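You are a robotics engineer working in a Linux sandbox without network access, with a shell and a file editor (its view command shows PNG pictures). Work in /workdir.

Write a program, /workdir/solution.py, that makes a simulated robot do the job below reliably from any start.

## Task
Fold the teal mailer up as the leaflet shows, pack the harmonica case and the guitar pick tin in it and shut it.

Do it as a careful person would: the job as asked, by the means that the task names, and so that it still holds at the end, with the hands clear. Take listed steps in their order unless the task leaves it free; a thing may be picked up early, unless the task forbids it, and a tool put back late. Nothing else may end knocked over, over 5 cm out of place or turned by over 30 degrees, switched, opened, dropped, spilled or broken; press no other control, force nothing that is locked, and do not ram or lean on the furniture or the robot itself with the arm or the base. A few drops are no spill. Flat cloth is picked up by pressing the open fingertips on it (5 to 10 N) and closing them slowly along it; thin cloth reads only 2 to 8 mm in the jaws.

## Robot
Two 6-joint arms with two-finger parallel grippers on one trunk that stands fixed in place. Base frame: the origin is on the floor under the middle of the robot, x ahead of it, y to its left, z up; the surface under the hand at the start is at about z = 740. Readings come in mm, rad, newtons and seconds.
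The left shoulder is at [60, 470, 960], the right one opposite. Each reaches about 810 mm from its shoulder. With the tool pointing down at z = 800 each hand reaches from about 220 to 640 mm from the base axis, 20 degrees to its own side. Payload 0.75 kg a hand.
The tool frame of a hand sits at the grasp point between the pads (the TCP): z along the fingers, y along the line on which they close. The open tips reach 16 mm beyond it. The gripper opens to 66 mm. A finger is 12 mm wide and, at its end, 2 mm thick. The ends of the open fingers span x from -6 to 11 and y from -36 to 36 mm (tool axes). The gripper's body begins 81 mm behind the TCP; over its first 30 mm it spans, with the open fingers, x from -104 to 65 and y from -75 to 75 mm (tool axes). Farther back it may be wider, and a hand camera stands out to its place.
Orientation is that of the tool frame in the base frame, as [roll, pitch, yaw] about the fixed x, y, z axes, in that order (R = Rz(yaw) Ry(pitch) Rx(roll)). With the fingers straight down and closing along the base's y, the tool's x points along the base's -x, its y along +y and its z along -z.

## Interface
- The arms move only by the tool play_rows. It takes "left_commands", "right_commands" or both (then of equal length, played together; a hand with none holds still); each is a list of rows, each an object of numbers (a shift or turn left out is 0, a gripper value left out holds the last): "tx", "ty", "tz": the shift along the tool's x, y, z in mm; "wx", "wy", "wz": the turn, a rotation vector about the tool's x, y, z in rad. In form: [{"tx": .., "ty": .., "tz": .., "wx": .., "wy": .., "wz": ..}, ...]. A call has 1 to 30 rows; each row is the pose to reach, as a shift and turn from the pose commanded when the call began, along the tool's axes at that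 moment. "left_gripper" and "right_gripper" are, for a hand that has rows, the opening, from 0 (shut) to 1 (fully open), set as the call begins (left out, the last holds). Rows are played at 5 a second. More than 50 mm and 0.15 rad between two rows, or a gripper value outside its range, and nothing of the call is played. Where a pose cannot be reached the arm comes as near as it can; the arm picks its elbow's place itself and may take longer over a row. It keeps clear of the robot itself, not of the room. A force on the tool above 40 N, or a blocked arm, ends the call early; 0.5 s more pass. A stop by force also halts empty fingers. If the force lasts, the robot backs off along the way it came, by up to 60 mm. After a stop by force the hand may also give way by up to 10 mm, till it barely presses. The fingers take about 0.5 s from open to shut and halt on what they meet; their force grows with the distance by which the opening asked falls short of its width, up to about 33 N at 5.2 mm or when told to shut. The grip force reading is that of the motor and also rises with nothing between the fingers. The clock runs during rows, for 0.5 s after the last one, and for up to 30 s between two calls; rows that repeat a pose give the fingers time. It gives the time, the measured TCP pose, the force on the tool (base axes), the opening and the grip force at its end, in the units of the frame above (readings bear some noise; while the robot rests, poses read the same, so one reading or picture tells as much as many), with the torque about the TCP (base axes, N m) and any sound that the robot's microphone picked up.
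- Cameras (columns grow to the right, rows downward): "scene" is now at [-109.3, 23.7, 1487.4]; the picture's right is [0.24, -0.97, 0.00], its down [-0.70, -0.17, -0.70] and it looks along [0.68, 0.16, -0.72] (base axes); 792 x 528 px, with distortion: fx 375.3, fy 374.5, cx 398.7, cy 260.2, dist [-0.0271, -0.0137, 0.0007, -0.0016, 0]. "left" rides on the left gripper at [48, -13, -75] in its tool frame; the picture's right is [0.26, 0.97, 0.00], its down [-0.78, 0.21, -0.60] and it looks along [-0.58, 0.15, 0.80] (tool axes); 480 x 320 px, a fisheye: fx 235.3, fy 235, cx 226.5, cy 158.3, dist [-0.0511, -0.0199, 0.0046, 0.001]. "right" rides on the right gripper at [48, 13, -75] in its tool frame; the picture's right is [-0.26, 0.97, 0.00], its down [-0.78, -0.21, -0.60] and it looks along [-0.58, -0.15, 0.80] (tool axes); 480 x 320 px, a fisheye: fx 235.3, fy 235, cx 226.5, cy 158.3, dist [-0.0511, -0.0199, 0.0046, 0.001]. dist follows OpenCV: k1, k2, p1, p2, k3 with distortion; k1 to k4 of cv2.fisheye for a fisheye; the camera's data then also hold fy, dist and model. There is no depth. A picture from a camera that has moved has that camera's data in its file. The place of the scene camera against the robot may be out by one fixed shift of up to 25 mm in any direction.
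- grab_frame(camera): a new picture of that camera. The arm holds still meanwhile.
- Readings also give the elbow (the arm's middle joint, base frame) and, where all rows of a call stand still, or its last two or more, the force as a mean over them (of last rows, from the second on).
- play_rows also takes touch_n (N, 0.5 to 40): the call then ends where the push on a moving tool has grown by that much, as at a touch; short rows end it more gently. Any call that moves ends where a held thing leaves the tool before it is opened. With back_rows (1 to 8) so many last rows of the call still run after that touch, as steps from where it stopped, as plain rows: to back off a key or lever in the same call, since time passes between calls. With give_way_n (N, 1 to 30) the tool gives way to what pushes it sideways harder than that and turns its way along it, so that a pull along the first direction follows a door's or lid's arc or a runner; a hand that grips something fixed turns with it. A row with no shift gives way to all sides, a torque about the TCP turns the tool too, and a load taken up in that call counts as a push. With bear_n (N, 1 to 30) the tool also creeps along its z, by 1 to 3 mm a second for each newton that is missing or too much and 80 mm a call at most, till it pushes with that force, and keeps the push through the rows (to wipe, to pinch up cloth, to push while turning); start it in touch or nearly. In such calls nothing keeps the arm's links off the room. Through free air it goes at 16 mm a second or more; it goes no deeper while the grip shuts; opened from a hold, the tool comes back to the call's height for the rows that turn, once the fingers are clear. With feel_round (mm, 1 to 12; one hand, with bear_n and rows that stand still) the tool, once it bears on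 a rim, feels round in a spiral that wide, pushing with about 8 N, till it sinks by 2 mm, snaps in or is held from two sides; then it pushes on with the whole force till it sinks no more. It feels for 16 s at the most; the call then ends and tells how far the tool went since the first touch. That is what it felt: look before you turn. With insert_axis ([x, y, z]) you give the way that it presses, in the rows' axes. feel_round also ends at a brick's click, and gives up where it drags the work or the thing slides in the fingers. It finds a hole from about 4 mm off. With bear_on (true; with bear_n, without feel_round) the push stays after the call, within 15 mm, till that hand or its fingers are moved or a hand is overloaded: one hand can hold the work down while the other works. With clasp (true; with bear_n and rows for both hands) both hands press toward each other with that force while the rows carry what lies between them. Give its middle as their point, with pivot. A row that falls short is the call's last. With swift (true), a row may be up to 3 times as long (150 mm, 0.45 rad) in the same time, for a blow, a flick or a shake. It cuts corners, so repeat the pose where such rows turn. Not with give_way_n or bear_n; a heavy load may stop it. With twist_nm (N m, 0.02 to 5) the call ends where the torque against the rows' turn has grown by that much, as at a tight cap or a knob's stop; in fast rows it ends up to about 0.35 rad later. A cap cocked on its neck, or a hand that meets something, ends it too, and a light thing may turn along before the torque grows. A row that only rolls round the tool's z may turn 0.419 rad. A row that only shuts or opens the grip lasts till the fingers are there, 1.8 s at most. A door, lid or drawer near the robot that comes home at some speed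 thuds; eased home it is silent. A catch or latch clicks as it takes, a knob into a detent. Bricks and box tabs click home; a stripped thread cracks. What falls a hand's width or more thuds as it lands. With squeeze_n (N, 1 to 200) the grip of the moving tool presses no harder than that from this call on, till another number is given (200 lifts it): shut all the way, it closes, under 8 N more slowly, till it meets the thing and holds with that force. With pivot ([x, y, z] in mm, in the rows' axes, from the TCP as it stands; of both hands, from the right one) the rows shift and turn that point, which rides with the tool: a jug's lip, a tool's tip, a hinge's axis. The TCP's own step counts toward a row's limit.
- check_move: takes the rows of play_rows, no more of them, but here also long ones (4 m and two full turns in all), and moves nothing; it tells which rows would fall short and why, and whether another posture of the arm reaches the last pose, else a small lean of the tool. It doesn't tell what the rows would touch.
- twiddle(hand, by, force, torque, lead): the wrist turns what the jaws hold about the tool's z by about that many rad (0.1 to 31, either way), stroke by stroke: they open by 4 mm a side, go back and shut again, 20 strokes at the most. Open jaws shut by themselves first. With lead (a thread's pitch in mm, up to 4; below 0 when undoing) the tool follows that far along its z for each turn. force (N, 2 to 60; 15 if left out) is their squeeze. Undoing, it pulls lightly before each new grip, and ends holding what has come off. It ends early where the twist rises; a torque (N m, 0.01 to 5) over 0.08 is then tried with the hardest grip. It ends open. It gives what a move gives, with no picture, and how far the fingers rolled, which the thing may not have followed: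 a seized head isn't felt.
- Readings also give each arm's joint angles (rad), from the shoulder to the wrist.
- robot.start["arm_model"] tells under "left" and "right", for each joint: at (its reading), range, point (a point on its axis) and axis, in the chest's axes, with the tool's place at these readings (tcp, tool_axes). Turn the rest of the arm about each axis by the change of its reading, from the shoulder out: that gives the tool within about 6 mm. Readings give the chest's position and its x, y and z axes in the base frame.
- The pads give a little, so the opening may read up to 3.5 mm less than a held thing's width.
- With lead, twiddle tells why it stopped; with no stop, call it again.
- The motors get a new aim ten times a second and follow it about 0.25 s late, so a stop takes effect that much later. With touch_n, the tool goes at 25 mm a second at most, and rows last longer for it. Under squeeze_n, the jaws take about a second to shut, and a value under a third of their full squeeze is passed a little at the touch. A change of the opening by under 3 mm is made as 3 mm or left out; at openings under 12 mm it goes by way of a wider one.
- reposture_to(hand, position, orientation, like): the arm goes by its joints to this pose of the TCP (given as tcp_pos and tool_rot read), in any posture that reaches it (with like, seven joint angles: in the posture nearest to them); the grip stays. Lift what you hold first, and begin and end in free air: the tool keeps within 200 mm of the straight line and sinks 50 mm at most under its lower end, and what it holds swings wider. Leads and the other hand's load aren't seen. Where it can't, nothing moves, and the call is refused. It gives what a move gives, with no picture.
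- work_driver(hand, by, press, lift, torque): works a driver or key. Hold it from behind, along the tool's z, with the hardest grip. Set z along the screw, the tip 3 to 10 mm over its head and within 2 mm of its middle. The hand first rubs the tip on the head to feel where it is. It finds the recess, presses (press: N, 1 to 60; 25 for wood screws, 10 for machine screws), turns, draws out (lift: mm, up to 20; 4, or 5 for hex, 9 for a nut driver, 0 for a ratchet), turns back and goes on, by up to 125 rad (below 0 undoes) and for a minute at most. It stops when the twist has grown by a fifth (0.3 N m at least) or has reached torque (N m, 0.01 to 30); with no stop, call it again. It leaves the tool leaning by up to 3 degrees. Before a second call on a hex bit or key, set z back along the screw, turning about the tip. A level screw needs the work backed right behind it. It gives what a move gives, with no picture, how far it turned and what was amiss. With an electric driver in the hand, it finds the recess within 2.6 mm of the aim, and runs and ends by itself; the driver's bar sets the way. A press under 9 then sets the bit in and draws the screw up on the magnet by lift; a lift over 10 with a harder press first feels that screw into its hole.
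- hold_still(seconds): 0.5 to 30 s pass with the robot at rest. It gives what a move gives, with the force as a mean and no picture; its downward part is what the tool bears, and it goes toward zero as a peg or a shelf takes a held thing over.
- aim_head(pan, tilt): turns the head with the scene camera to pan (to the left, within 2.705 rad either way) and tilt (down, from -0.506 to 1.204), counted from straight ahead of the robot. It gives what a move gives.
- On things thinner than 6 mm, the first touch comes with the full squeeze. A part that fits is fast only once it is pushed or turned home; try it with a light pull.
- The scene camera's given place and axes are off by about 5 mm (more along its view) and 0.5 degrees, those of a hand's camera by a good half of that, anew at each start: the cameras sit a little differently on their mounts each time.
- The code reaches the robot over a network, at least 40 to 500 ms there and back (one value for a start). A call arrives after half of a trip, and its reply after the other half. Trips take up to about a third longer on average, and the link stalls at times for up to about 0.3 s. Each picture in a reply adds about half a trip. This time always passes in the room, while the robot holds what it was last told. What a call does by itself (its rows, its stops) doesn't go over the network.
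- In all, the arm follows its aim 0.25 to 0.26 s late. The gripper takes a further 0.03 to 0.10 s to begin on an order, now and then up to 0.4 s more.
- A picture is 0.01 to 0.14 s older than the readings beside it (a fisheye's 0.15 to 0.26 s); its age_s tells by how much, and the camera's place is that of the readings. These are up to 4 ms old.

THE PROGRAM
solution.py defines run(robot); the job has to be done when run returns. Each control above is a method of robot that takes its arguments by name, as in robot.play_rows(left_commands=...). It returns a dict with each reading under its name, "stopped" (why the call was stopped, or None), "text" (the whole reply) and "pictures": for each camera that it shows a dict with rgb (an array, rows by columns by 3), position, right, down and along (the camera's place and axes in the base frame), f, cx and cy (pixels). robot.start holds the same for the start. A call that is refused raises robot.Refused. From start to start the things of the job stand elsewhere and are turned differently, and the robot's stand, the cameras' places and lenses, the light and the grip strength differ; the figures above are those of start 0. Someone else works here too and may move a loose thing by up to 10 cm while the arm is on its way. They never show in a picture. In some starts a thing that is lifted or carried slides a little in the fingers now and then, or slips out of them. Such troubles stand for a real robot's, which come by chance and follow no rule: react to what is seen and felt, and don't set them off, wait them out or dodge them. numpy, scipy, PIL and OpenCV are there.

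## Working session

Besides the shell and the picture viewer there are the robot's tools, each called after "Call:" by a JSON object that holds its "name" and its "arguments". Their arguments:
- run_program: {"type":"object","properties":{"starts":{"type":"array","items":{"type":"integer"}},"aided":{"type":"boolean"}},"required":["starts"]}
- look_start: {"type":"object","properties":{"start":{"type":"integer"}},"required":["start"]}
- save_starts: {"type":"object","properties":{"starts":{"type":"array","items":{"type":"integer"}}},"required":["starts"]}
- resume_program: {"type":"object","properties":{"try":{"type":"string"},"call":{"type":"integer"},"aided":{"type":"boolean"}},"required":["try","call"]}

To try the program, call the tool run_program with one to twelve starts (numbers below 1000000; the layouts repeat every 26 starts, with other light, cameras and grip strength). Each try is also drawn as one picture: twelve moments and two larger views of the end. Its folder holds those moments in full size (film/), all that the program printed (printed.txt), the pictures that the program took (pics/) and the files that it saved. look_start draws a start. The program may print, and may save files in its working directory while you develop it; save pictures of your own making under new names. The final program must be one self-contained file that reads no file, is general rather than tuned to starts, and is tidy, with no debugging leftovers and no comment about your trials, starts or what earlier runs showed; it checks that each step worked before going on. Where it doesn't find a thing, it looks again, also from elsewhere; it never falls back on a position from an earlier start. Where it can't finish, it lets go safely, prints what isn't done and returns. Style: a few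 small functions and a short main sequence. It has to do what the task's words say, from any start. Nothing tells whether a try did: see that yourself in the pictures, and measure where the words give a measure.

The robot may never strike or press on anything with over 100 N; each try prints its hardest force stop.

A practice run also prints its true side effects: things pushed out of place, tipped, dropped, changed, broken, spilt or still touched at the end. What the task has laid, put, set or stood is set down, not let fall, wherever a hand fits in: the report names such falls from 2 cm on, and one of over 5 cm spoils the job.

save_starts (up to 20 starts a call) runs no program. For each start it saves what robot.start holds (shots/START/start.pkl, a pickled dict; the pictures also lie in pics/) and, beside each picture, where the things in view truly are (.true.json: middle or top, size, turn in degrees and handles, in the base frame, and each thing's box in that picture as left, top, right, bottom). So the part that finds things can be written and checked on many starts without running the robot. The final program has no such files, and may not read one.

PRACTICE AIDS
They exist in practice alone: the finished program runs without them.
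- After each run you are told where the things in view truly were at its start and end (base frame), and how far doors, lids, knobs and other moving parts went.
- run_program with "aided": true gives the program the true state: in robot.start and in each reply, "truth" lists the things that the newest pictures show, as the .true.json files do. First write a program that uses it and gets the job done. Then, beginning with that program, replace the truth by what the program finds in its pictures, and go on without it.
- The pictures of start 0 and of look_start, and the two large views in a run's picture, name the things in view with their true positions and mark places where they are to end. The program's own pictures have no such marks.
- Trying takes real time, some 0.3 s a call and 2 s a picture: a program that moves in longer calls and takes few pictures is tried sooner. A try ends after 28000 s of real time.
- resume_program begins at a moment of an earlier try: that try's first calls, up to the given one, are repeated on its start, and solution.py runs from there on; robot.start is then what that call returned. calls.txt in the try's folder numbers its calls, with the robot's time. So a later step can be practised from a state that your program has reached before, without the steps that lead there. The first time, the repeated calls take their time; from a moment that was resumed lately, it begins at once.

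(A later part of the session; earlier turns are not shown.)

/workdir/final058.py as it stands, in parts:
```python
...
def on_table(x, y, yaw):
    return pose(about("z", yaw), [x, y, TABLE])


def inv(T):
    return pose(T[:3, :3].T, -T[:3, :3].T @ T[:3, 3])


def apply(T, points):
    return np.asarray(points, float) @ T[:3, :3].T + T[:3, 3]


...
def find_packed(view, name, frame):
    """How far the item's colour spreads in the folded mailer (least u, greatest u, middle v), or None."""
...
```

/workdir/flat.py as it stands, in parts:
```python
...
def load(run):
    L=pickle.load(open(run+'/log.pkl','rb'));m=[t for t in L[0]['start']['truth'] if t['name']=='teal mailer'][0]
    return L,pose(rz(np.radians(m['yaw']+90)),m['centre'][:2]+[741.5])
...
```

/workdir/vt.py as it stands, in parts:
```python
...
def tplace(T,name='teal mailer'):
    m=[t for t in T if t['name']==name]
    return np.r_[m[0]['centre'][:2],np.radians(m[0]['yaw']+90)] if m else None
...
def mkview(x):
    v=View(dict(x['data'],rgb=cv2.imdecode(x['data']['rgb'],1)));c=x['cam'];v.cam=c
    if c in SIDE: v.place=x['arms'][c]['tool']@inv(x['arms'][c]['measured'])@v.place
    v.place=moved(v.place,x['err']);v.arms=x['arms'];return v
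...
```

View /workdir/runs/059_start193/film.png

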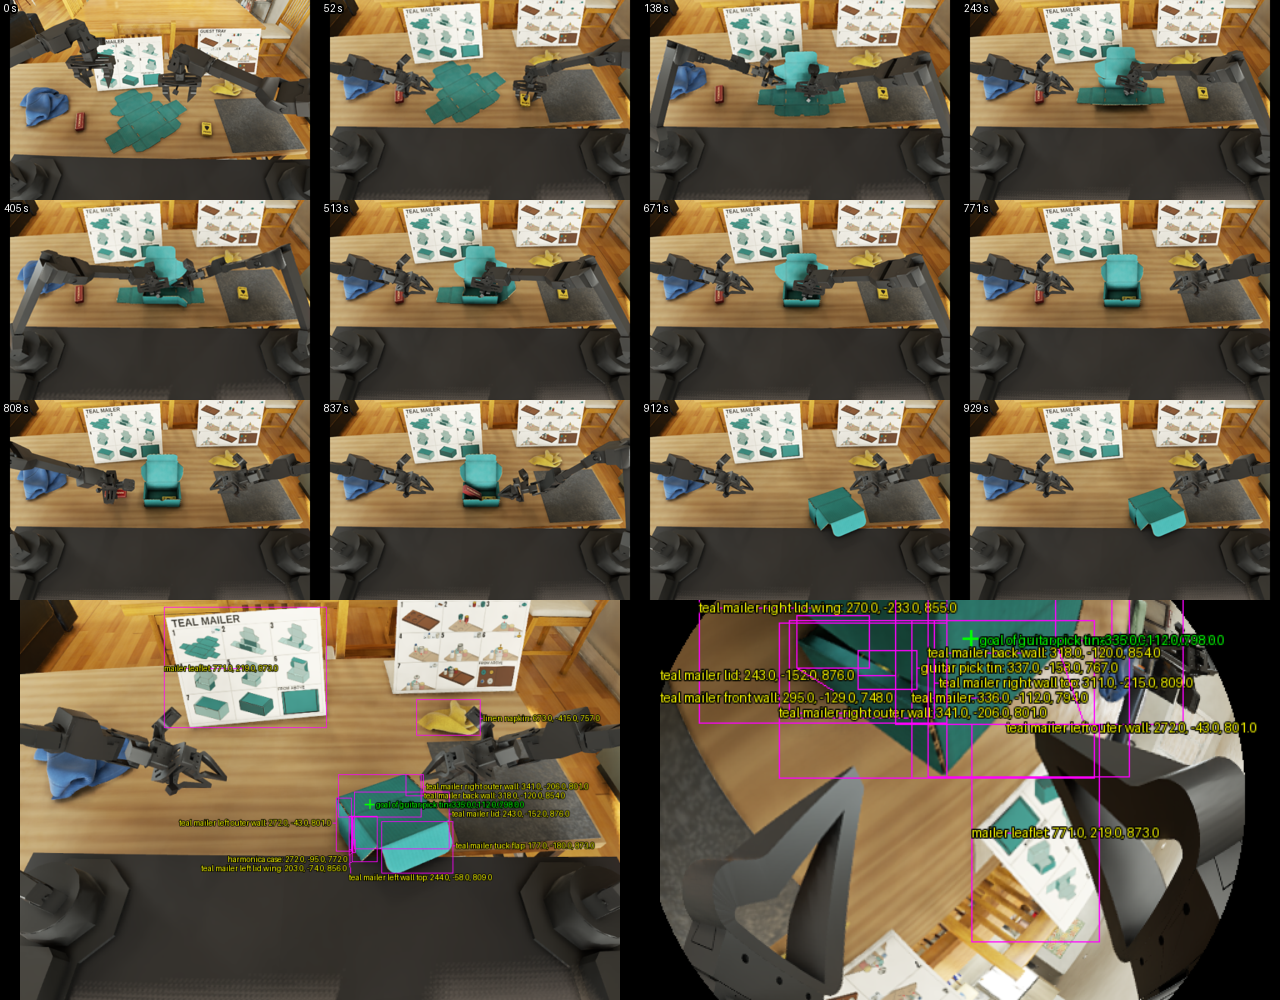

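View /workdir/v/b.png

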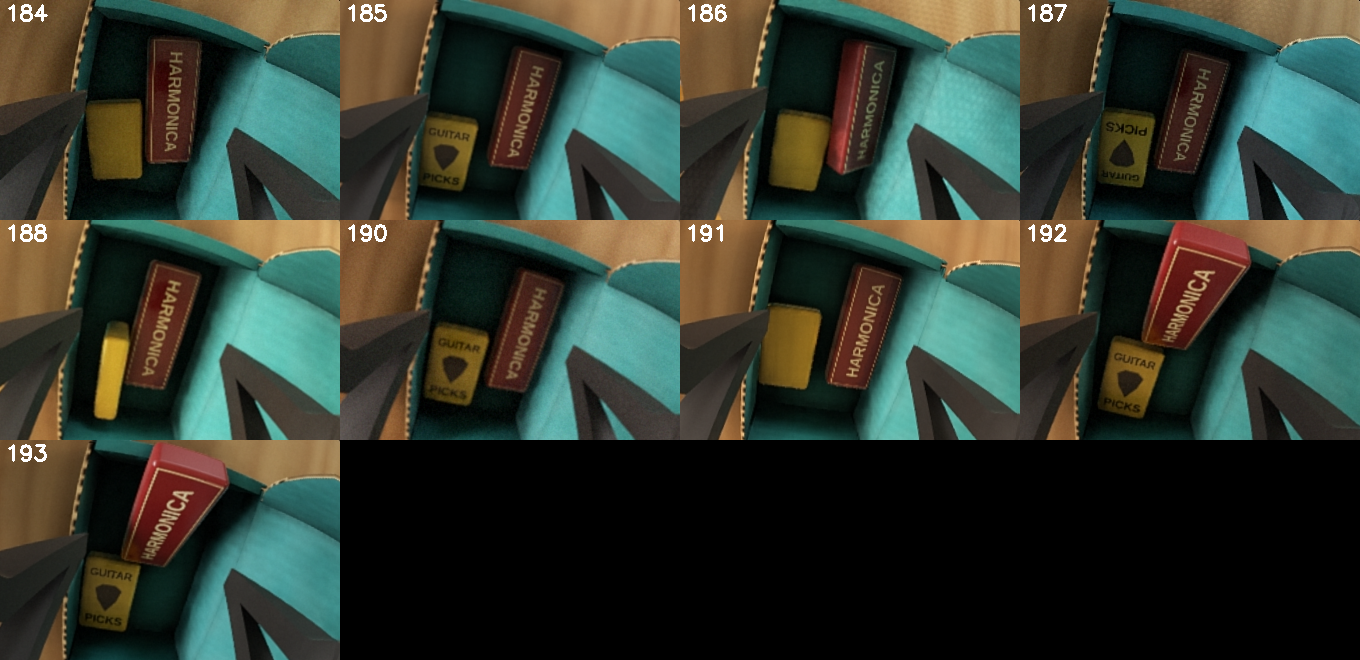

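```bash
cd /workdir && cat f/b_model.py f/c_vision.py; cat vt.py
```

```text
# ---------------------------------------------------------------- the mailer
# Its frame lies under the middle of the base: u toward the lid, v to the left, z up.
# Crease angles are in degrees, 0 on the flat blank, positive toward the inside.

MID = 1.5  # half the card's thickness


def blank_panels():
    """For each panel: the panel it hangs on, its direction from the crease, the crease's distance, its outline."""
    def whole(half):
        return half + [(u, -v) for u, v in half[::-1]]

    panels = {"base": (None, (0, 0), 0, whole([(-54, 88.3), (54, 88.3)])),
              "front": ("base", (-1, 0), 54, whole([(-107, 4), (-118, 11), (-118, 85), (-54, 85)])),
              "back": ("base", (1, 0), 54, whole([(54, 85), (119, 85)])),
              "lid": ("back", (1, 0), 119, whole([(119, 77), (223.4, 77)])),
              "flap": ("lid", (1, 0), 223.4, whole([(223.4, 72.1), (264, 72.1), (276.5, 66.5), (282, 55)]))}
    ear = [(57.5, 85), (57.5, 134), (101.3, 134), (115.2, 110), (116.4, 85)]
    wing = [(122, 77), (123.3, 86.7), (140, 112.7), (166, 132.4), (198.7, 132.4), (217.5, 77)]
    for hand, s in SIDE.items():
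        for name, parent, crease, outline in (
                ("outer", "base", 88.3, [(-55.2, 88.3), (-55.2, 153.3), (55.2, 153.3), (55.2, 88.3)]),
                ("top", hand + " outer", 153.3, [(-51, 153.3), (-50.7, 160), (50.7, 160), (51, 153.3)]),
                ("inner", hand + " top", 160, [(-50.7, 160), (-48, 223.2), (48, 223.2), (50.7, 160)]),
                ("back ear", "back", 85, ear),
                ("front ear", "front", 85, [(-u, v) for u, v in ear[::-1]]),
                ("wing", "lid", 77, wing)):
            panels[f"{hand} {name}"] = (parent, (0, s), crease, [(u, s * v) for u, v in outline[::s]])
    return panels


PANELS = blank_panels()
NAMES = list(PANELS)
LOCKED = {"outer": 90, "top": 90, "inner": 90, "front ear": 90, "back ear": 90}
SPRUNG = {"outer": 50, "top": 48, "inner": 62}


def with_side(angles, side, state):
    return {**angles, **{f"{side} {panel}": angle for panel, angle in state.items()}}


def is_locked(angles, name):
    """Whether this crease belongs to a side wall whose tabs are home."""
    side, _, panel = name.partition(" ")
    return panel in LOCKED and angles[side + " inner"] + angles[side + " top"] > 170


def folded(angles):
    """For each panel, the move from its place in the flat blank to its place at these crease angles."""
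    frames = {"base": np.eye(4)}
    for name in NAMES[1:]:
        parent, (du, dv), crease, _ = PANELS[name]
        R = turn(np.radians(angles.get(name, 0)) * np.array([dv, -du, 0]))
        pivot = np.array([du * crease, dv * crease, MID])
        frames[name] = frames[parent] @ pose(R, pivot - R @ pivot)
    return frames


class Outline:
    """Sample points along the panels' borders, and which of them show as edges of the teal."""

    def __init__(self):
        self.map = np.full((600, 600), 255, np.uint8)
        rows = []
        for index, name in enumerate(NAMES):
            corners = np.array(PANELS[name][3], float)
            cv2.fillPoly(self.map, [np.round(corners + 300).astype(np.int32)], index)
            for a, b in zip(corners, np.roll(corners, -1, 0)):
                count, (du, dv) = max(1, int(np.linalg.norm(b - a) / 6)), unit(b - a)
                rows += [[*(a + (b - a) * (k + 0.5) / count), MID, -dv, du, 0, index] for k in range(count)]
        rows = np.array(rows)
        self.points, self.outward, self.panel = rows[:, :3], rows[:, 3:6], rows[:, 6].astype(int)
        self.cut = self.panel_at(self.points + 2.5 * self.outward) == 255

    def panel_at(self, points):
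        cells = np.clip(points[..., :2] + 300.5, 0, 599).astype(int)
        return self.map[cells[..., 1], cells[..., 0]]

    def place(self, frames, which, points):
        """Where these samples are once their panels are folded."""
        T = np.array(list(frames.values()))[self.panel[which]]
        return np.einsum("nij,nj->ni", T[:, :3, :3], points) + T[:, :3, 3]

    def depth(self, frames, eye, rays):
        """How far each ray goes until it meets card."""
        nearest = np.full(len(rays), np.inf)
        for index, T in enumerate(frames.values()):
            start, along = apply(inv(T), eye), rays @ T[:3, :3]
            t = (MID - start[2]) / (along[:, 2] + 1e-9)
            hit = (t > 0) & (self.panel_at(start + t[:, None] * along) == index)
            nearest[hit] = np.minimum(nearest[hit], t[hit])
        return nearest

    def seen_from(self, frames, eye):
        """The samples where teal ends against the room or a brown cut edge: index, point, outward way."""
        sight = self.points - np.array([apply(inv(T), eye) for T in frames.values()])[self.panel]
        away = unit(np.cross(np.cross(self.outward, [0, 0, 1]), sight))
        away *= np.sign((away * self.outward).sum(1))[:, None]
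        points = self.points + MID * np.where(self.cut[:, None], -np.sign(sight) * [0, 0, 1], away)
        rays, past = (self.place(frames, slice(None), points + gap * away) - eye for gap in (0, 6))
        shown = self.depth(frames, eye, unit(rays)) > np.linalg.norm(rays, axis=1) - 4
        against_room = np.isinf(self.depth(frames, eye, unit(past))) & (np.abs(unit(sight)[:, 2]) > 0.1)
        brown = self.cut & ((unit(sight) * self.outward).sum(1) < -0.3)
        which = np.flatnonzero(shown & (against_room | brown))
        return which, points[which], away[which]


OUTLINE = Outline()


# ---------------------------------------------------------------- seeing

class View:
    """A picture, balanced on the robot's grey, with its camera's lens and place."""

    def __init__(self, picture):
        self.lens = picture
        self.place = pose(Rotation.from_matrix(np.c_[picture["right"], picture["down"], picture["along"]]).as_matrix(),
                          picture["position"])
        rgb = cv2.GaussianBlur(picture["rgb"].astype(np.float32), (0, 0), 0.6) + 6
        low = rgb[-len(rgb) // 3::2, ::2].reshape(-1, 3)
        low = low[(low.min(1) > 20) & (low.max(1) < 1.4 * low.min(1))]
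        grey = np.median(low[low[:, 1] <= np.percentile(low[:, 1], 60)], 0)
        self.rgb = rgb * (grey.mean() / grey)
        red, cyan = self.rgb[..., 0], self.rgb[..., 1:].mean(-1)
        teal = np.log(cyan / red)
        not_robot = (teal < -0.12) | (red > 1.8 * grey.mean())
        self.maps = np.dstack([cyan - red, teal, not_robot]).astype(np.float32)

    def project(self, points):
        """Pixels of points given in the camera's frame; far off the picture where the lens doesn't see them."""
        x, y, z = np.moveaxis(points, -1, 0)
        k, r = self.lens["dist"], np.hypot(x, y) + 1e-9
        angle = np.arctan2(r, z)
        if self.lens["model"] == "fisheye":
            scale = angle * np.polyval([*k[::-1], 1], angle**2) / r
            a, b = x * scale, y * scale
        else:
            x, y, r2 = x / z, y / z, (r / z)**2
            scale = np.polyval([k[4], k[1], k[0], 1], r2)
            a = x * scale + 2 * k[2] * x * y + k[3] * (r2 + 2 * x * x)
            b = y * scale + 2 * k[3] * x * y + k[2] * (r2 + 2 * y * y)
        a = a + 9 * (angle > 1.1)
        return np.stack([self.lens["f"] * a + self.lens["cx"], self.lens["fy"] * b + self.lens["cy"]], -1)

    def sample(self, image, points):
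        """The image's values at a 2-D array of base-frame points."""
        return cv2.remap(image, self.project(apply(inv(self.place), points)).astype(np.float32), None, cv2.INTER_LINEAR)

    def edges(self, T, frames, reach):
        """Match the mailer (T: its frame in the camera's) to teal's edges within `reach` mm of its outline.

        Gives the samples found, their points, edge pixels and normals,
        and for every sample a verdict: 1 where teal fades as it should, -1 where it plainly doesn't, else 0.
        """
        which, points, away = OUTLINE.seen_from(frames, inv(T)[:3, 3])
        along = np.cross(OUTLINE.outward[which], [0, 0, 1])
        at, beyond, ahead = (self.project(apply(T, OUTLINE.place(frames, which, points + d))) for d in (0, away, along))
        normal = unit(ahead - at) @ [[0, 1], [-1, 0]]
        scale = (normal * (beyond - at)).sum(1)[:, None]
        normal, reach = normal * np.sign(scale), np.clip(reach * np.abs(scale), 1.5, 1.2 * reach)
        offsets = np.arange(-reach.max() - 3, reach.max() + 3.5, 0.5)
        lines = (at[:, None] + normal[:, None] * offsets.clip(-reach - 2.5, reach + 2.5)[..., None]).astype(np.float32)
        chroma, teal, not_robot = np.moveaxis(cv2.remap(self.maps, lines, None, cv2.INTER_LINEAR), -1, 0)
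        edge = (teal[:, :-10] > 0.4) & (teal[:, :-10] - teal[:, 7:-3] > 0.3)
        edge &= not_robot[:, 7:-3] + not_robot[:, 10:] > 0.5
        drop = (chroma[:, 3:-7] - chroma[:, 7:-3]) / (np.abs(chroma[:, :-10]) + 20)
        strength = edge * np.minimum(drop, 0.6 + 0.1 * drop) * (1 - 0.6 * (offsets[5:-5] / reach)**2)
        strength[np.abs(offsets[5:-5]) > reach] = 0
        found = strength.max(1) > 0.1
        first = strength.argmax(1)[found]
        profile = np.minimum.accumulate(np.take_along_axis(chroma[found], first[:, None] + np.arange(11), 1), 1)
        level = (profile[:, :1] + np.maximum(profile[:, -1:], profile[:, -1:] / 2)) / 2
        crossing = offsets[first] + 0.5 * np.clip((profile[:, :-1] - level) / (1e-6 - np.diff(profile)), 0, 1).sum(1)
        fades = (teal.max(1) > 0.4) & (teal.clip(0.1) < 0.7 * np.maximum.accumulate(teal, 1)).any(1)
        verdicts = np.zeros(len(OUTLINE.cut))
        verdicts[which] = np.where(fades, 1, -1) * (((teal < 0.25) & (not_robot < 0.5)).mean(1) < 0.3)
        return which[found], points[found], at[found] + normal[found] * crossing[:, None], normal[found], verdicts


def fit_edges(views, model, x, sigma, reaches):
    """Adjust x, trusted to sigma, until model(x) = (mailer frame in each camera, crease angles) fits the views."""
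    def misfit(z):
        places, angles = model(x + z * sigma)
        frames, errors = folded(angles), []
        for view, T, (which, points, pixels, normals, _) in zip(views, places, matches):
            errors.append(((view.project(apply(T, OUTLINE.place(frames, which, points))) - pixels) * normals).sum(1))
        return np.concatenate(errors)

    z = np.zeros(len(x))
    for reach in reaches:
        places, angles = model(x + z * sigma)
        matches = [view.edges(T, folded(angles), reach) for view, T in zip(views, places)]
        error = misfit(z)
        J = np.stack([(misfit(z + 0.01 * e) - error) / 0.01 for e in np.eye(len(z))], 1)
        J[np.abs(J).max(1) > 1000] = 0
        step, spread = np.zeros(len(z)), 0.4 + reach / 10
        for width in (4, 2, 1, 1):
            weighted = J.T / ((2 * spread)**2 + (2 * (error + J @ step) / width)**2)
            step = -np.linalg.solve(weighted @ J + np.eye(len(z)), weighted @ error + z)
        z += step
    return x + z * sigma


def support(views, place, angles, samples=True):
    """How many of these outline samples the views confirm, and how many they contradict."""
    frame, frames = on_table(*place), folded(angles)
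    verdicts = np.array([view.edges(inv(view.place) @ frame, frames, 3.5)[-1] for view in views]) * samples
    return np.array([(verdicts > 0).sum(), (verdicts < 0).sum()])


def search_mailer(view, angles, yaw):
    """Its rough place (x, y, yaw), or None: where on the table its shape covers the most teal."""
    inner = np.flatnonzero(OUTLINE.panel_at(OUTLINE.points - 5 * OUTLINE.outward) == OUTLINE.panel)[::3]
    points = OUTLINE.place(folded(angles), inner, (OUTLINE.points - 5 * OUTLINE.outward)[inner])
    is_teal = (view.maps[..., 1] > 0.4) & (np.abs(np.log(view.rgb[..., 1] / view.rgb[..., 2])) < 0.2)
    evidence = cv2.GaussianBlur(np.where(is_teal, 1, -view.maps[..., 2]).astype(np.float32), (0, 0), 2)
    best = np.array([380, 0, yaw])
    for span in ([220, 300, 1.3], [30, 30, 0.2]):
        grid = np.linspace(best - span, best + span, 21)
        shifts = np.array([(x, y, TABLE) for x in grid[:, 0] for y in grid[:, 1]])
        scores = [view.sample(evidence, shifts[:, None] + points @ about("z", a).T).mean(1) for a in grid[:, 2]]
        a, xy = np.unravel_index(np.argmax(scores), np.shape(scores))
        best = np.r_[shifts[xy, :2], grid[a, 2]]
    return best if np.max(scores) > 0.15 else None


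def fit_mailer(views, place, angles, reaches):
    """Its exact place and crease angles, from rough ones."""
    def model(x):
        return [inv(view.place) @ on_table(*x[:3]) for view in views], dict(zip(NAMES[1:], x[3:]))

    guess = [angles[name] for name in NAMES[1:]]
    doubt = [0 if is_locked(angles, name) else 1 if abs(angles[name]) < 3 else 8 for name in NAMES[1:]]
    x = fit_edges(views, model, np.r_[place, guess], np.r_[15, 15, 0.1, doubt], reaches)
    return x[:3], model(x)[1]


def scan_crease(views, place, angles, name, doubtful):
    """The angle of one crease: the expected one, unless the views clearly support another."""
    def merit(angle):
        surprise = min(9, abs(angle - angles[name]) / 3)
        return support(views, place, {**angles, name: angle}, samples) @ [1, -0.5] - surprise

    panels = [index for index, panel in enumerate(NAMES) if name in (panel, PANELS[panel][0])]
    samples = OUTLINE.cut & np.isin(OUTLINE.panel, panels)
    if is_locked(angles, name) or not doubtful and support(views, place, angles, samples) @ [1, -1] > -5:
        return angles[name]
    best = max([angles[name], *range(-60, 115, 6)], key=merit)
    return max([angles[name], best], key=lambda a: support(views, place, {**angles, name: a}) @ [1, -1])


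def track_mailer(views, place, angles, doubtful):
    """Its place and crease angles now, from the expected ones."""
    place, angles = fit_mailer(views, fit_mailer(views, place, angles, (22, 18, 14, 10, 7))[0], angles, (9, 6, 4, 3))
    for side in SIDE:
        if angles[side + " inner"] + angles[side + " top"] > 80:
            angles = max((with_side(angles, side, state) for state in (LOCKED, SPRUNG)),
                         key=lambda option: support(views, place, option) @ [1, -1])
    for name in dict.fromkeys([*doubtful, *NAMES[1:]]):
        angles[name] = scan_crease(views, place, angles, name, name in doubtful)
    return fit_mailer(views, place, angles, (6, 4, 3))


def fit_robot(scene, shots, place):
    """Joint offsets, camera errors and the flat blank's place, from shots (hand, joint angles, view) of it."""
    def model(x):
        blank, arms = on_table(*x[:3]), dict(zip(SIDE, x[9:].reshape(2, 2, 6)))
        cameras = [moved(forward(SIDE[hand], q + arms[hand][0])[0] @ mount, arms[hand][1])
                   for (hand, q, _), mount in zip(shots, mounts)]
        return [inv(C) @ blank for C in [moved(scene.place, x[3:9])] + cameras], {}

    mounts = [inv(forward(SIDE[hand], q)[0]) @ view.place for hand, q, view in shots]
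    arm = [0.008, 0.008, 0.008, 0.025, 0.025, 0.025, 2.5, 2.5, 2.5, 0.004, 0.004, 0.004]
    sigma = np.array([20, 20, 0.05] + [12] * 3 + [0.008] * 3 + arm * 2)
    x = fit_edges([scene] + [view for _, _, view in shots], model, np.r_[place, np.zeros(30)], sigma,
                  (50, 35, 20, 12, 7, 4, 3))
    arms = dict(zip(SIDE, x[9:].reshape(2, 2, 6)))
    return x[:3], {hand: arms[hand][0] for hand in SIDE}, {"scene": x[3:9], **{hand: arms[hand][1] for hand in SIDE}}


ITEMS = {"harmonica case": (108, 40, 22), "guitar pick tin": (72, 46, 18)}


def tint(rgb, name):
    """How far each pixel's hue lies from the table's brown toward the item's red or yellow."""
    red, yellow = np.moveaxis(-np.diff(np.log(rgb + 1e-3)), -1, 0)
    return red - 0.7 * np.abs(yellow) if name == "harmonica case" else 0.8 * yellow - 1.15 * np.abs(red)


def patches(mask):
    """The outlines of a mask's patches."""
    closed = cv2.morphologyEx(mask.astype(np.uint8), cv2.MORPH_CLOSE, np.ones((3, 3)))
    return cv2.findContours(closed, cv2.RETR_EXTERNAL, cv2.CHAIN_APPROX_SIMPLE)[0]


def find_item(view, name):
    """The item's place (x, y, yaw of its long side), or None: a patch of its colour that has its footprint.

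    The footprint has to fit at two levels of tint, as it doesn't where wood shades into that colour.
    """
    (length, width, height), hue, places = ITEMS[name], tint(view.rgb, name), []
    cells = np.dstack(np.meshgrid(np.arange(120, 680), np.arange(-650, 650), TABLE))
    for level in (0.18, 0.26, 0.34, 0.42):
        mask = cv2.drawContours(np.zeros(hue.shape, np.float32), patches(hue > level), -1, 1, cv2.FILLED)
        for patch in patches(np.minimum(*(view.sample(mask, cells + [0, 0, z]) for z in (2, height))) > 0.5):
            (x, y), sides, degrees = cv2.minAreaRect(patch)
            if np.allclose(sorted(sides), [width, length], atol=10) and cv2.contourArea(patch) > 0.65 * length * width:
                place = np.array([x + 120, y - 650, np.radians(degrees + 90 * (sides[0] < sides[1]))])
                if any(np.allclose(place[:2], other[:2], atol=5) for other in places):
                    return place
                places.append(place)
    return None


def find_packed(view, name, frame):
    """How far the item's colour spreads in the folded mailer (least u, greatest u, middle v), or None."""
    length, width, height = ITEMS[name]
    cells = np.dstack(np.meshgrid(np.arange(-52, 53), np.arange(-78, 79), 3 + height))
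    mask = np.zeros(cells.shape[:2], np.uint8)
    for patch in patches(tint(view.sample(view.rgb, apply(frame, cells)), name) > 0.25):
        cv2.fillPoly(mask, [cv2.convexHull(patch)], 1)
    u, v, _ = cells[cv2.medianBlur(mask, 7) > 0].T
    return (*np.percentile(u, [1, 99]), np.median(v)) if len(u) > 0.2 * length * width else None


def lid_gap(view, frame):
    """How much higher the mailer stands at its front than at its back, in a level view of its left side."""
    u, z = np.meshgrid(np.r_[-44:-28, 28:44], np.arange(40, 90, 0.5))
    teal = view.sample(view.maps, apply(frame, np.dstack([u, np.full_like(u, 77), z])))[..., 1] > 0.4
    solid = cv2.morphologyEx(teal.astype(np.uint8), cv2.MORPH_CLOSE, np.ones((7, 1)))
    front, back = np.median(np.minimum.accumulate(solid).sum(0).reshape(2, -1), 1) / 2
    return front - back if min(front, back) > 10 else np.inf


def free_depth(view):
    """How far ahead the table is clear in the middle, up to the white leaflet."""
    ahead = np.arange(480, 800, 4)
    rgb = view.sample(view.rgb, np.dstack(np.meshgrid(ahead, np.arange(-90, 91, 6), TABLE)))
    white = (rgb.max(-1) < 1.25 * rgb.min(-1)) & (rgb.min(-1) > np.median(rgb[:, :20, 1]))
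    return min(ahead[white.sum(0) > 4], default=ahead[-1])


import pickle,json,sys,time,glob
for f in('a_kin','b_model','c_vision'): exec(open(f'/workdir/f/{f}.py').read())
np.set_printoptions(suppress=True,linewidth=220,precision=1)
TN={'back':'back wall','front':'front wall','lid':'lid','flap':'tuck flap'}
for _h in SIDE: TN.update({_h+' outer':_h+' outer wall',_h+' top':_h+' wall top',_h+' inner':_h+' inner wall',_h+' wing':_h+' lid wing',_h+' front ear':_h+' front ear',_h+' back ear':_h+' back ear'})
def tplace(T,name='teal mailer'):
    m=[t for t in T if t['name']==name]
    return np.r_[m[0]['centre'][:2],np.radians(m[0]['yaw']+90)] if m else None
def tangles(T): return {k:t['now'] for t in T for k,n in TN.items() if t['name']=='teal mailer '+n}
def dp(a,b,per=360): d=a-b;d[2]=(np.degrees(d[2])+per/2)%per-per/2;return d
def draw(view,place,angles,z=3,crop=None):
    T=inv(view.place)@on_table(*place);fr=folded(angles);im=cv2.resize(view.lens['rgb'],None,fx=z,fy=z,interpolation=cv2.INTER_CUBIC)
    w,p,_=OUTLINE.seen_from(fr,inv(T)[:3,3]);m=view.edges(T,fr,3.5);Q=view.project(apply(T,OUTLINE.place(fr,w,p)))
    for i,x in zip(w,Q): cv2.circle(im,tuple(map(int,((x+.5)*z).clip(-9,9999))),2 if z>2 else 1,(255,255,0) if i in m[0] else (255,0,0) if i in m[4] else (0,0,255),-1)
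    if crop:
        c=view.project(apply(T,[40,0,30]))*z;x,y=np.clip(c-np.array(crop)/2,0,np.array(im.shape[1::-1])-crop).astype(int);im=im[y:y+crop[1],x:x+crop[0]]
    return im
def sheet(ims,n=3):
    ims=list(ims)+[ims[0]*0]*(-len(ims)%n);cv2.imwrite('/workdir/v/a.png',np.vstack([np.hstack(ims[i:i+n]) for i in range(0,len(ims),n)])[...,::-1])
FLAT=dict.fromkeys(NAMES[1:],0)
def looks(run):
    "(look entry, views, true place, true angles) for each look of a run"
    L=pickle.load(open('/workdir/runs/%s/log.pkl'%run,'rb'));TA=dict(FLAT);tp=None
    for i,e in enumerate(L):
        if e['kind']=='pic' and e['truth']:
            TA.update(tangles(e['truth']));p=tplace(e['truth']);tp=tp if p is None else p
        if e['kind']=='look':
            P=[]
            for x in L[i-1::-1]:
                if x['kind']!='pic' or x['cam'] in [p['cam'] for p in P]: break
                P.insert(0,x)
            yield e,(lambda P=P:[mkview(x) for x in P]),tp,dict(TA)
def mkview(x):
    v=View(dict(x['data'],rgb=cv2.imdecode(x['data']['rgb'],1)));c=x['cam'];v.cam=c
    if c in SIDE: v.place=x['arms'][c]['tool']@inv(x['arms'][c]['measured'])@v.place
    v.place=moved(v.place,x['err']);v.arms=x['arms'];return v
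def fileview(f):
    d=json.load(open(f[:-4]+'.json'));v=View(dict(d,rgb=cv2.imread(f)[...,::-1].copy()));v.cam=f.split('_')[-1][:-4];return v
```

```bash
cd /workdir
cat > t33.py <<'E'
"find_packed on every look inside, against the truth"
from vt import *
for d in sorted(sum([glob.glob('runs/%s_start*'%r) for r in sys.argv[1:]],[])):
    L=pickle.load(open(d+'/log.pkl','rb'));out=[]
    for i,e in enumerate(L):
        if e['kind']=='pic' and L[i-1].get('where','').startswith('look_inside'):
            item='guitar pick tin' if e['cam']=='right' else 'harmonica case'
            r=find_packed(mkview(e),item,on_table(*e['place']))
            if r is None: continue
            s='%s %.0f %.0f %.0f'%(item[0],*r)
            if e['truth'] and tplace(e['truth'],item) is not None and tplace(e['truth']) is not None:
                m=tplace(e['truth']);t=[t for t in e['truth'] if t['name']==item][0]
                s+=' (%.0f %.0f %.0f y%.0f)'%(*apply(inv(on_table(*m)),t['centre']),(t['yaw']-np.degrees(m[2])+45)%90-45)
            out.append(s)
    print(d[5:],' | '.join(out))
E
python3 t33.py 050 058 059; ./rep 059_start189 'pack' | cut -c1-160 | tail -42; cat f/a_kin.py | sed -n 60,131p
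```

```text
050_start10 g -27 20 -31 (3 -31 12 y-1) | g -27 20 -31 (3 -31 12 y-1) | g -46 1 -31 (-17 -32 12 y0) | h 3 39 13 (28 19 14 y0)
050_start11 g -19 28 -32 (7 -33 12 y0) | g -22 25 -32 (7 -33 12 y0) | g -46 1 -31 (-17 -33 12 y0) | h 4 41 16 (26 17 14 y0)
050_start12 g -23 24 -30 (5 -33 12 y0) | g -25 23 -31 (5 -33 12 y0) | g -48 -1 -31 (-17 -33 12 y-1) | h 4 41 14 (27 18 14 y0)
050_start14 g -19 28 -34 (5 -34 12 y-1) | g -22 25 -35 (5 -34 12 y-1) | g -45 2 -34 (-19 -33 12 y-1) | h 5 44 17 (27 15 14 y1)
050_start15 g -22 24 -33 (6 -35 12 y0) | g -24 23 -32 (6 -35 12 y0) | g -47 -1 -32 (-17 -36 12 y0) | h 6 44 15 (28 14 14 y2)
050_start18 g -23 26 -34 (5 -36 12 y-1) | g -23 25 -35 (5 -36 12 y-1) | g -48 0 -34 (-19 -35 12 y-1) | h 6 44 13 (28 16 14 y0)
050_start19 g -23 25 -32 (4 -33 12 y-1) | g -23 24 -33 (4 -33 12 y-1) | g -44 3 -32 (-15 -32 12 y-1) | g -50 -3 -33 (-22 -32 12 y-1) | h 2 41 13 (25 16 14 y0)
050_start23 g -21 27 -30 (6 -33 12 y0) | g -22 26 -30 (6 -33 12 y0) | g -46 2 -31 (-18 -33 12 y-1) | h 4 41 14 (26 13 14 y-1)
058_start172 g -23 23 -35 | g -25 22 -36 | g -48 -1 -35 | h 5 42 10
058_start173 g -20 27 -31 | g -22 26 -30 | g -47 0 -30 | h 3 41 12
058_start174 g -20 27 -33 | g -22 26 -33 | g -46 1 -35 | h 3 42 15
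058_start175 g -21 27 -33 | g -22 26 -33 | g -46 1 -33 | h 5 42 14
058_start176 g -20 26 -33 | g -24 24 -33 | g -47 0 -32 | h 7 45 15
058_start177 g -20 28 -31 | g -20 28 -32 | g -44 4 -32 | g -50 -3 -32 | h 5 45 14
058_start178 g -21 28 -30 | g -21 27 -31 | g -46 2 -30 | h 4 45 16
058_start179 g -23 24 -31 | g -24 24 -32 | g -44 2 -31 | h 7 45 13
058_start180 g -22 26 -31 | g -23 24 -32 | g -48 -2 -32 | h 6 45 13
058_start181 g -21 25 -33 | g -21 25 -33 | g -46 0 -32 | h 6 44 12
058_start182 g -21 26 -32 | g -24 24 -32 | g -45 1 -32 | h 9 46 15
058_start183 g -23 24 -34 | g -23 24 -34 | g -46 1 -34 | h 4 43 12
059_start184 g -48 6 -21 (-19 -21 12 y14) | g -48 7 -21 (-19 -21 12 y14) | g -51 3 -22 (-22 -22 12 y13) | h -12 38 18 (17 22 14 y12)
059_start185 g -52 -12 -40 (-29 -41 12 y0) | g -52 -11 -40 (-29 -41 12 y0) | h 3 41 13 (28 15 14 y2)
059_start186 g -21 25 -31 (6 -34 12 y0) | g -22 25 -32 (6 -34 12 y0) | g -45 2 -32 | h -3 27 14 (24 19 23 y7)
059_start187 g -52 -7 -31 (-27 -30 12 y-1) | g -52 -7 -31 (-27 -30 12 y-1) | h -5 35 12 (20 15 14 y0)
059_start188 g -10 19 -21 (6 -29 26 y-14) | g -11 18 -22 (6 -29 26 y-14) | g -20 4 -19 (-5 -28 26 y-20) | g -36 -11 -18 (-18 -28 26 y-34) | h -10 29 16 (13 13 14 y0)
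059_start189 
059_start190 g -21 26 -33 (5 -33 12 y-1) | g -22 25 -33 (5 -33 12 y-1) | g -43 4 -32 (-16 -32 12 y-1) | g -49 -2 -32 (-23 -32 12 y-1) | h 4 41 14 (27 14 14 y0)
059_start191 g -52 -7 -14 (-26 -15 12 y1) | g -52 -7 -15 (-26 -15 12 y1) | h 4 41 16 (30 16 14 y0)
059_start192 g -41 7 -30 (-11 -30 12 y1) | g -41 7 -30 (-11 -30 12 y1) | g -47 0 -30 (-17 -30 12 y-1) | h -21 37 47 (6 44 48 y0)
059_start193 g -52 -8 -34 (-26 -36 12 y0) | g -52 -8 -34 (-26 -36 12 y0) | h -23 35 48 (-0 45 48 y0)
   758 put_in:9        r -28,112,92 lag 2,0,0 F -3,4,-0 w45.2
   759 put_in:9        r -27,111,93 lag 0,1,-0 F 1,-0,1 w51.2
   760 put_in:9        r -27,111,93 lag 1,2,-0 F -1,2,-0 w0.0
  !! 760 MISHAP pack the pick tin: Mishap('dropped')
   761                 r -27,111,93 lag -1,-1,-0 F -1,2,0 w7.9
   763                 r -33,111,183 lag -0,-0,-0 F 1,0,-2 w7.9
   765                 r -56,228,139 lag -1,0,1 F 3,-2,-2 w7.9
   767                 r -56,228,140 lag -1,-0,-0 F 0,-1,1 w65.7
 767 pack pick tin          394 2 -2 e-3,-1,-1 |   
   771 look_inside:2   r -11,34,106 lag 1,1,-1 F -4,6,-1 w65.7
   772 look_inside:3  
   775 pack:4          r -57,229,139 lag -1,-0,1 F 4,-1,-2 w65.7
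   776 pick:3         
   778 pick:5          r -74,146,78 lag 0,1,-1 F -2,3,1 w65.7
   779 pick:15         r -74,145,29 lag 0,0,-0 F 0,-1,2 w65.7
   780 pick:16         r -73,146,8 lag -1,-0,-1 F 0,-0,2 w65.7
   783 pick:17         r -73,147,6 lag -1,-1,1 F -1,-0,0 w0.0
  !! 783 MISHAP pack the pick tin: Mishap("the guitar pick tin isn't in the fingers")
   784                 r -73,147,6 lag -0,0,-0 F 1,0,1 w7.9
   785                 r -72,147,96 lag -1,0,0 F -1,1,-3 w7.9
   787                 r -58,228,140 lag 0,1,-0 F 3,-1,-2 w7.9
   789                 r -57,228,141 lag -1,0,-1 F -0,-0,1 w65.3
           [3. 1. 1.]  
 789 pack pick tin          394 2 -1 e-3,-1,-0 |   
   793 look_inside:2   r -12,34,104 lag 2,1,1 F -4,7,0 w65.3
   794 look_inside:3  
           [3. 1. 0.]  
   797 pack:4          r -58,228,141 lag -0,0,-1 F 3,-1,-1 w65.3
           [3. 1. 0.]  
   798 pick:3         
   800 pick:5          r -138,71,77 lag 1,0,0 F -4,7,1 w65.3
           [3. 1. 0.]  
   802 pick:15         r -138,68,30 lag 2,1,-1 F 4,-8,-2 w65.3
   803 pick:16         r -136,64,19 lag -0,5,-12 F -6,8,18 w65.7
   804 pick:17         r -133,63,17 lag -4,6,-10 F -3,7,15 w44.9
   807 put_in:6        r -27,244,44 lag -0,1,2 F 3,-5,-4 w44.9
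           [ 9. -1.  5.]  
 807 pack pick tin          399 -0 4 e-4,-1,-0 |   
  !! 807 MISHAP pack the pick tin: Mishap("the right hand can't reach [373. -37. 856.]")
   812                 r -145,49,19 lag -2,6,-10 F -5,6,12 w44.9
   813                 r -144,48,18 lag -1,1,1 F -4,6,12 w52.8
  !! 814 MISHAP let go: Mishap("the right hand can't reach [292. -17. 850.]")
    return T @ pose(turn(by[3:]), by[:3])


def subdivided(starts, goals, limits):
    """Paths of equal length from the starts through the goals, in steps within the limits (mm, rad)."""
    paths = {key: [start] for key, start in zip(goals, starts)}
    for stage in zip(*goals.values()):
        legs = np.array([twist(path[-1], goal) for path, goal in zip(paths.values(), stage)])
        count = 1 + int((np.linalg.norm(legs.reshape(-1, 2, 3), axis=2) / limits).max())
        for path, leg in zip(paths.values(), legs):
            path += [moved(path[-1], leg * (k + 1) / count) for k in range(count)]
    return {key: path[1:] for key, path in paths.items()}


def sind(degrees):
    return np.sin(np.radians(degrees))


def cosd(degrees):
    return np.cos(np.radians(degrees))


def steps(start, end, size=5):
    return np.linspace(start, end, int(abs(end - start) / size) + 2)[1:]


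# ---------------------------------------------------------------- arm kinematics

SHOULDER = np.array([60.0, 470.0, 960.0])
UPPER_ARM, UPPER_BEND, FOREARM, HAND = 305.94, 0.1974, 300.0, 199.7
JOINT_RANGE = np.array([[-3.05, -1.81, 0.04, -3.05, -1.83, -3.05], [3.05, 1.22, 3.10, 3.05, 2.19, 3.05]])
TOOL_ON_WRIST = about("y", np.pi / 2)
EASY_WRIST = np.array([0, 0, 0, 0, 0.6, 0])
TIP = np.array([3.0, 0, 16])


def forward(s, q):
    """Tool pose, and the places of shoulder, elbow and wrist, for the arm on side s."""
    shoulder = SHOULDER * [1, s, 1]
    R = about("z", -s * q[0])
    elbow = shoulder + UPPER_ARM * R @ [np.sin(q[1] + UPPER_BEND), 0, np.cos(q[1] + UPPER_BEND)]
    R = R @ about("y", q[1] + q[2] - np.pi / 2)
    wrist = elbow + FOREARM * R[:, 0]
    R = R @ about("x", -s * q[3]) @ about("y", q[4]) @ about("x", -s * q[5])
    return pose(R @ TOOL_ON_WRIST, wrist + HAND * R[:, 0]), shoulder, elbow, wrist


def inverse(s, T, near):
    """The joint angles closest to `near` that put the tool at T, or None."""
    d = T[:3, 3] - HAND * T[:3, 2] - SHOULDER * [1, s, 1]
    reach = np.linalg.norm(d)
    if not 120 < reach < UPPER_ARM + FOREARM - 1:
        return None
    azimuth = np.arctan2(d[1], d[0])
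    lean = np.arccos(d[2] / reach) - np.arccos((UPPER_ARM**2 + reach**2 - FOREARM**2) / (2 * UPPER_ARM * reach))
    bend = np.arccos((reach**2 - UPPER_ARM**2 - FOREARM**2) / (2 * UPPER_ARM * FOREARM))
    M = (about("z", azimuth) @ about("y", lean + bend - np.pi / 2)).T @ T[:3, :3] @ TOOL_ON_WRIST.T
    postures = [np.array([-s * azimuth, lean - UPPER_BEND, bend + UPPER_BEND,
                          -s * np.arctan2(flip * M[1, 0], -flip * M[2, 0]), flip * np.arccos(np.clip(M[0, 0], -1, 1)),
                          -s * np.arctan2(flip * M[0, 1], flip * M[0, 2])]) for flip in (1, -1)]
    q = min(postures, key=lambda q: np.abs(q - near).sum())
    return q if (JOINT_RANGE[0] < q).all() and (q < JOINT_RANGE[1]).all() else None


def jacobian(s, q, point):
    """How a point of the tool moves with each joint."""
    T, shoulder, elbow, wrist = forward(s, q)
    across, fore = about("z", -s * q[0])[:, 1], unit(wrist - elbow)
    axes = [[0, 0, -s], across, across, -s * fore, turn(-s * q[3] * fore) @ across, -s * T[:3, 2]]
    return np.cross(axes, apply(T, point) - np.array([shoulder, shoulder, elbow, wrist, wrist, wrist])).T
```

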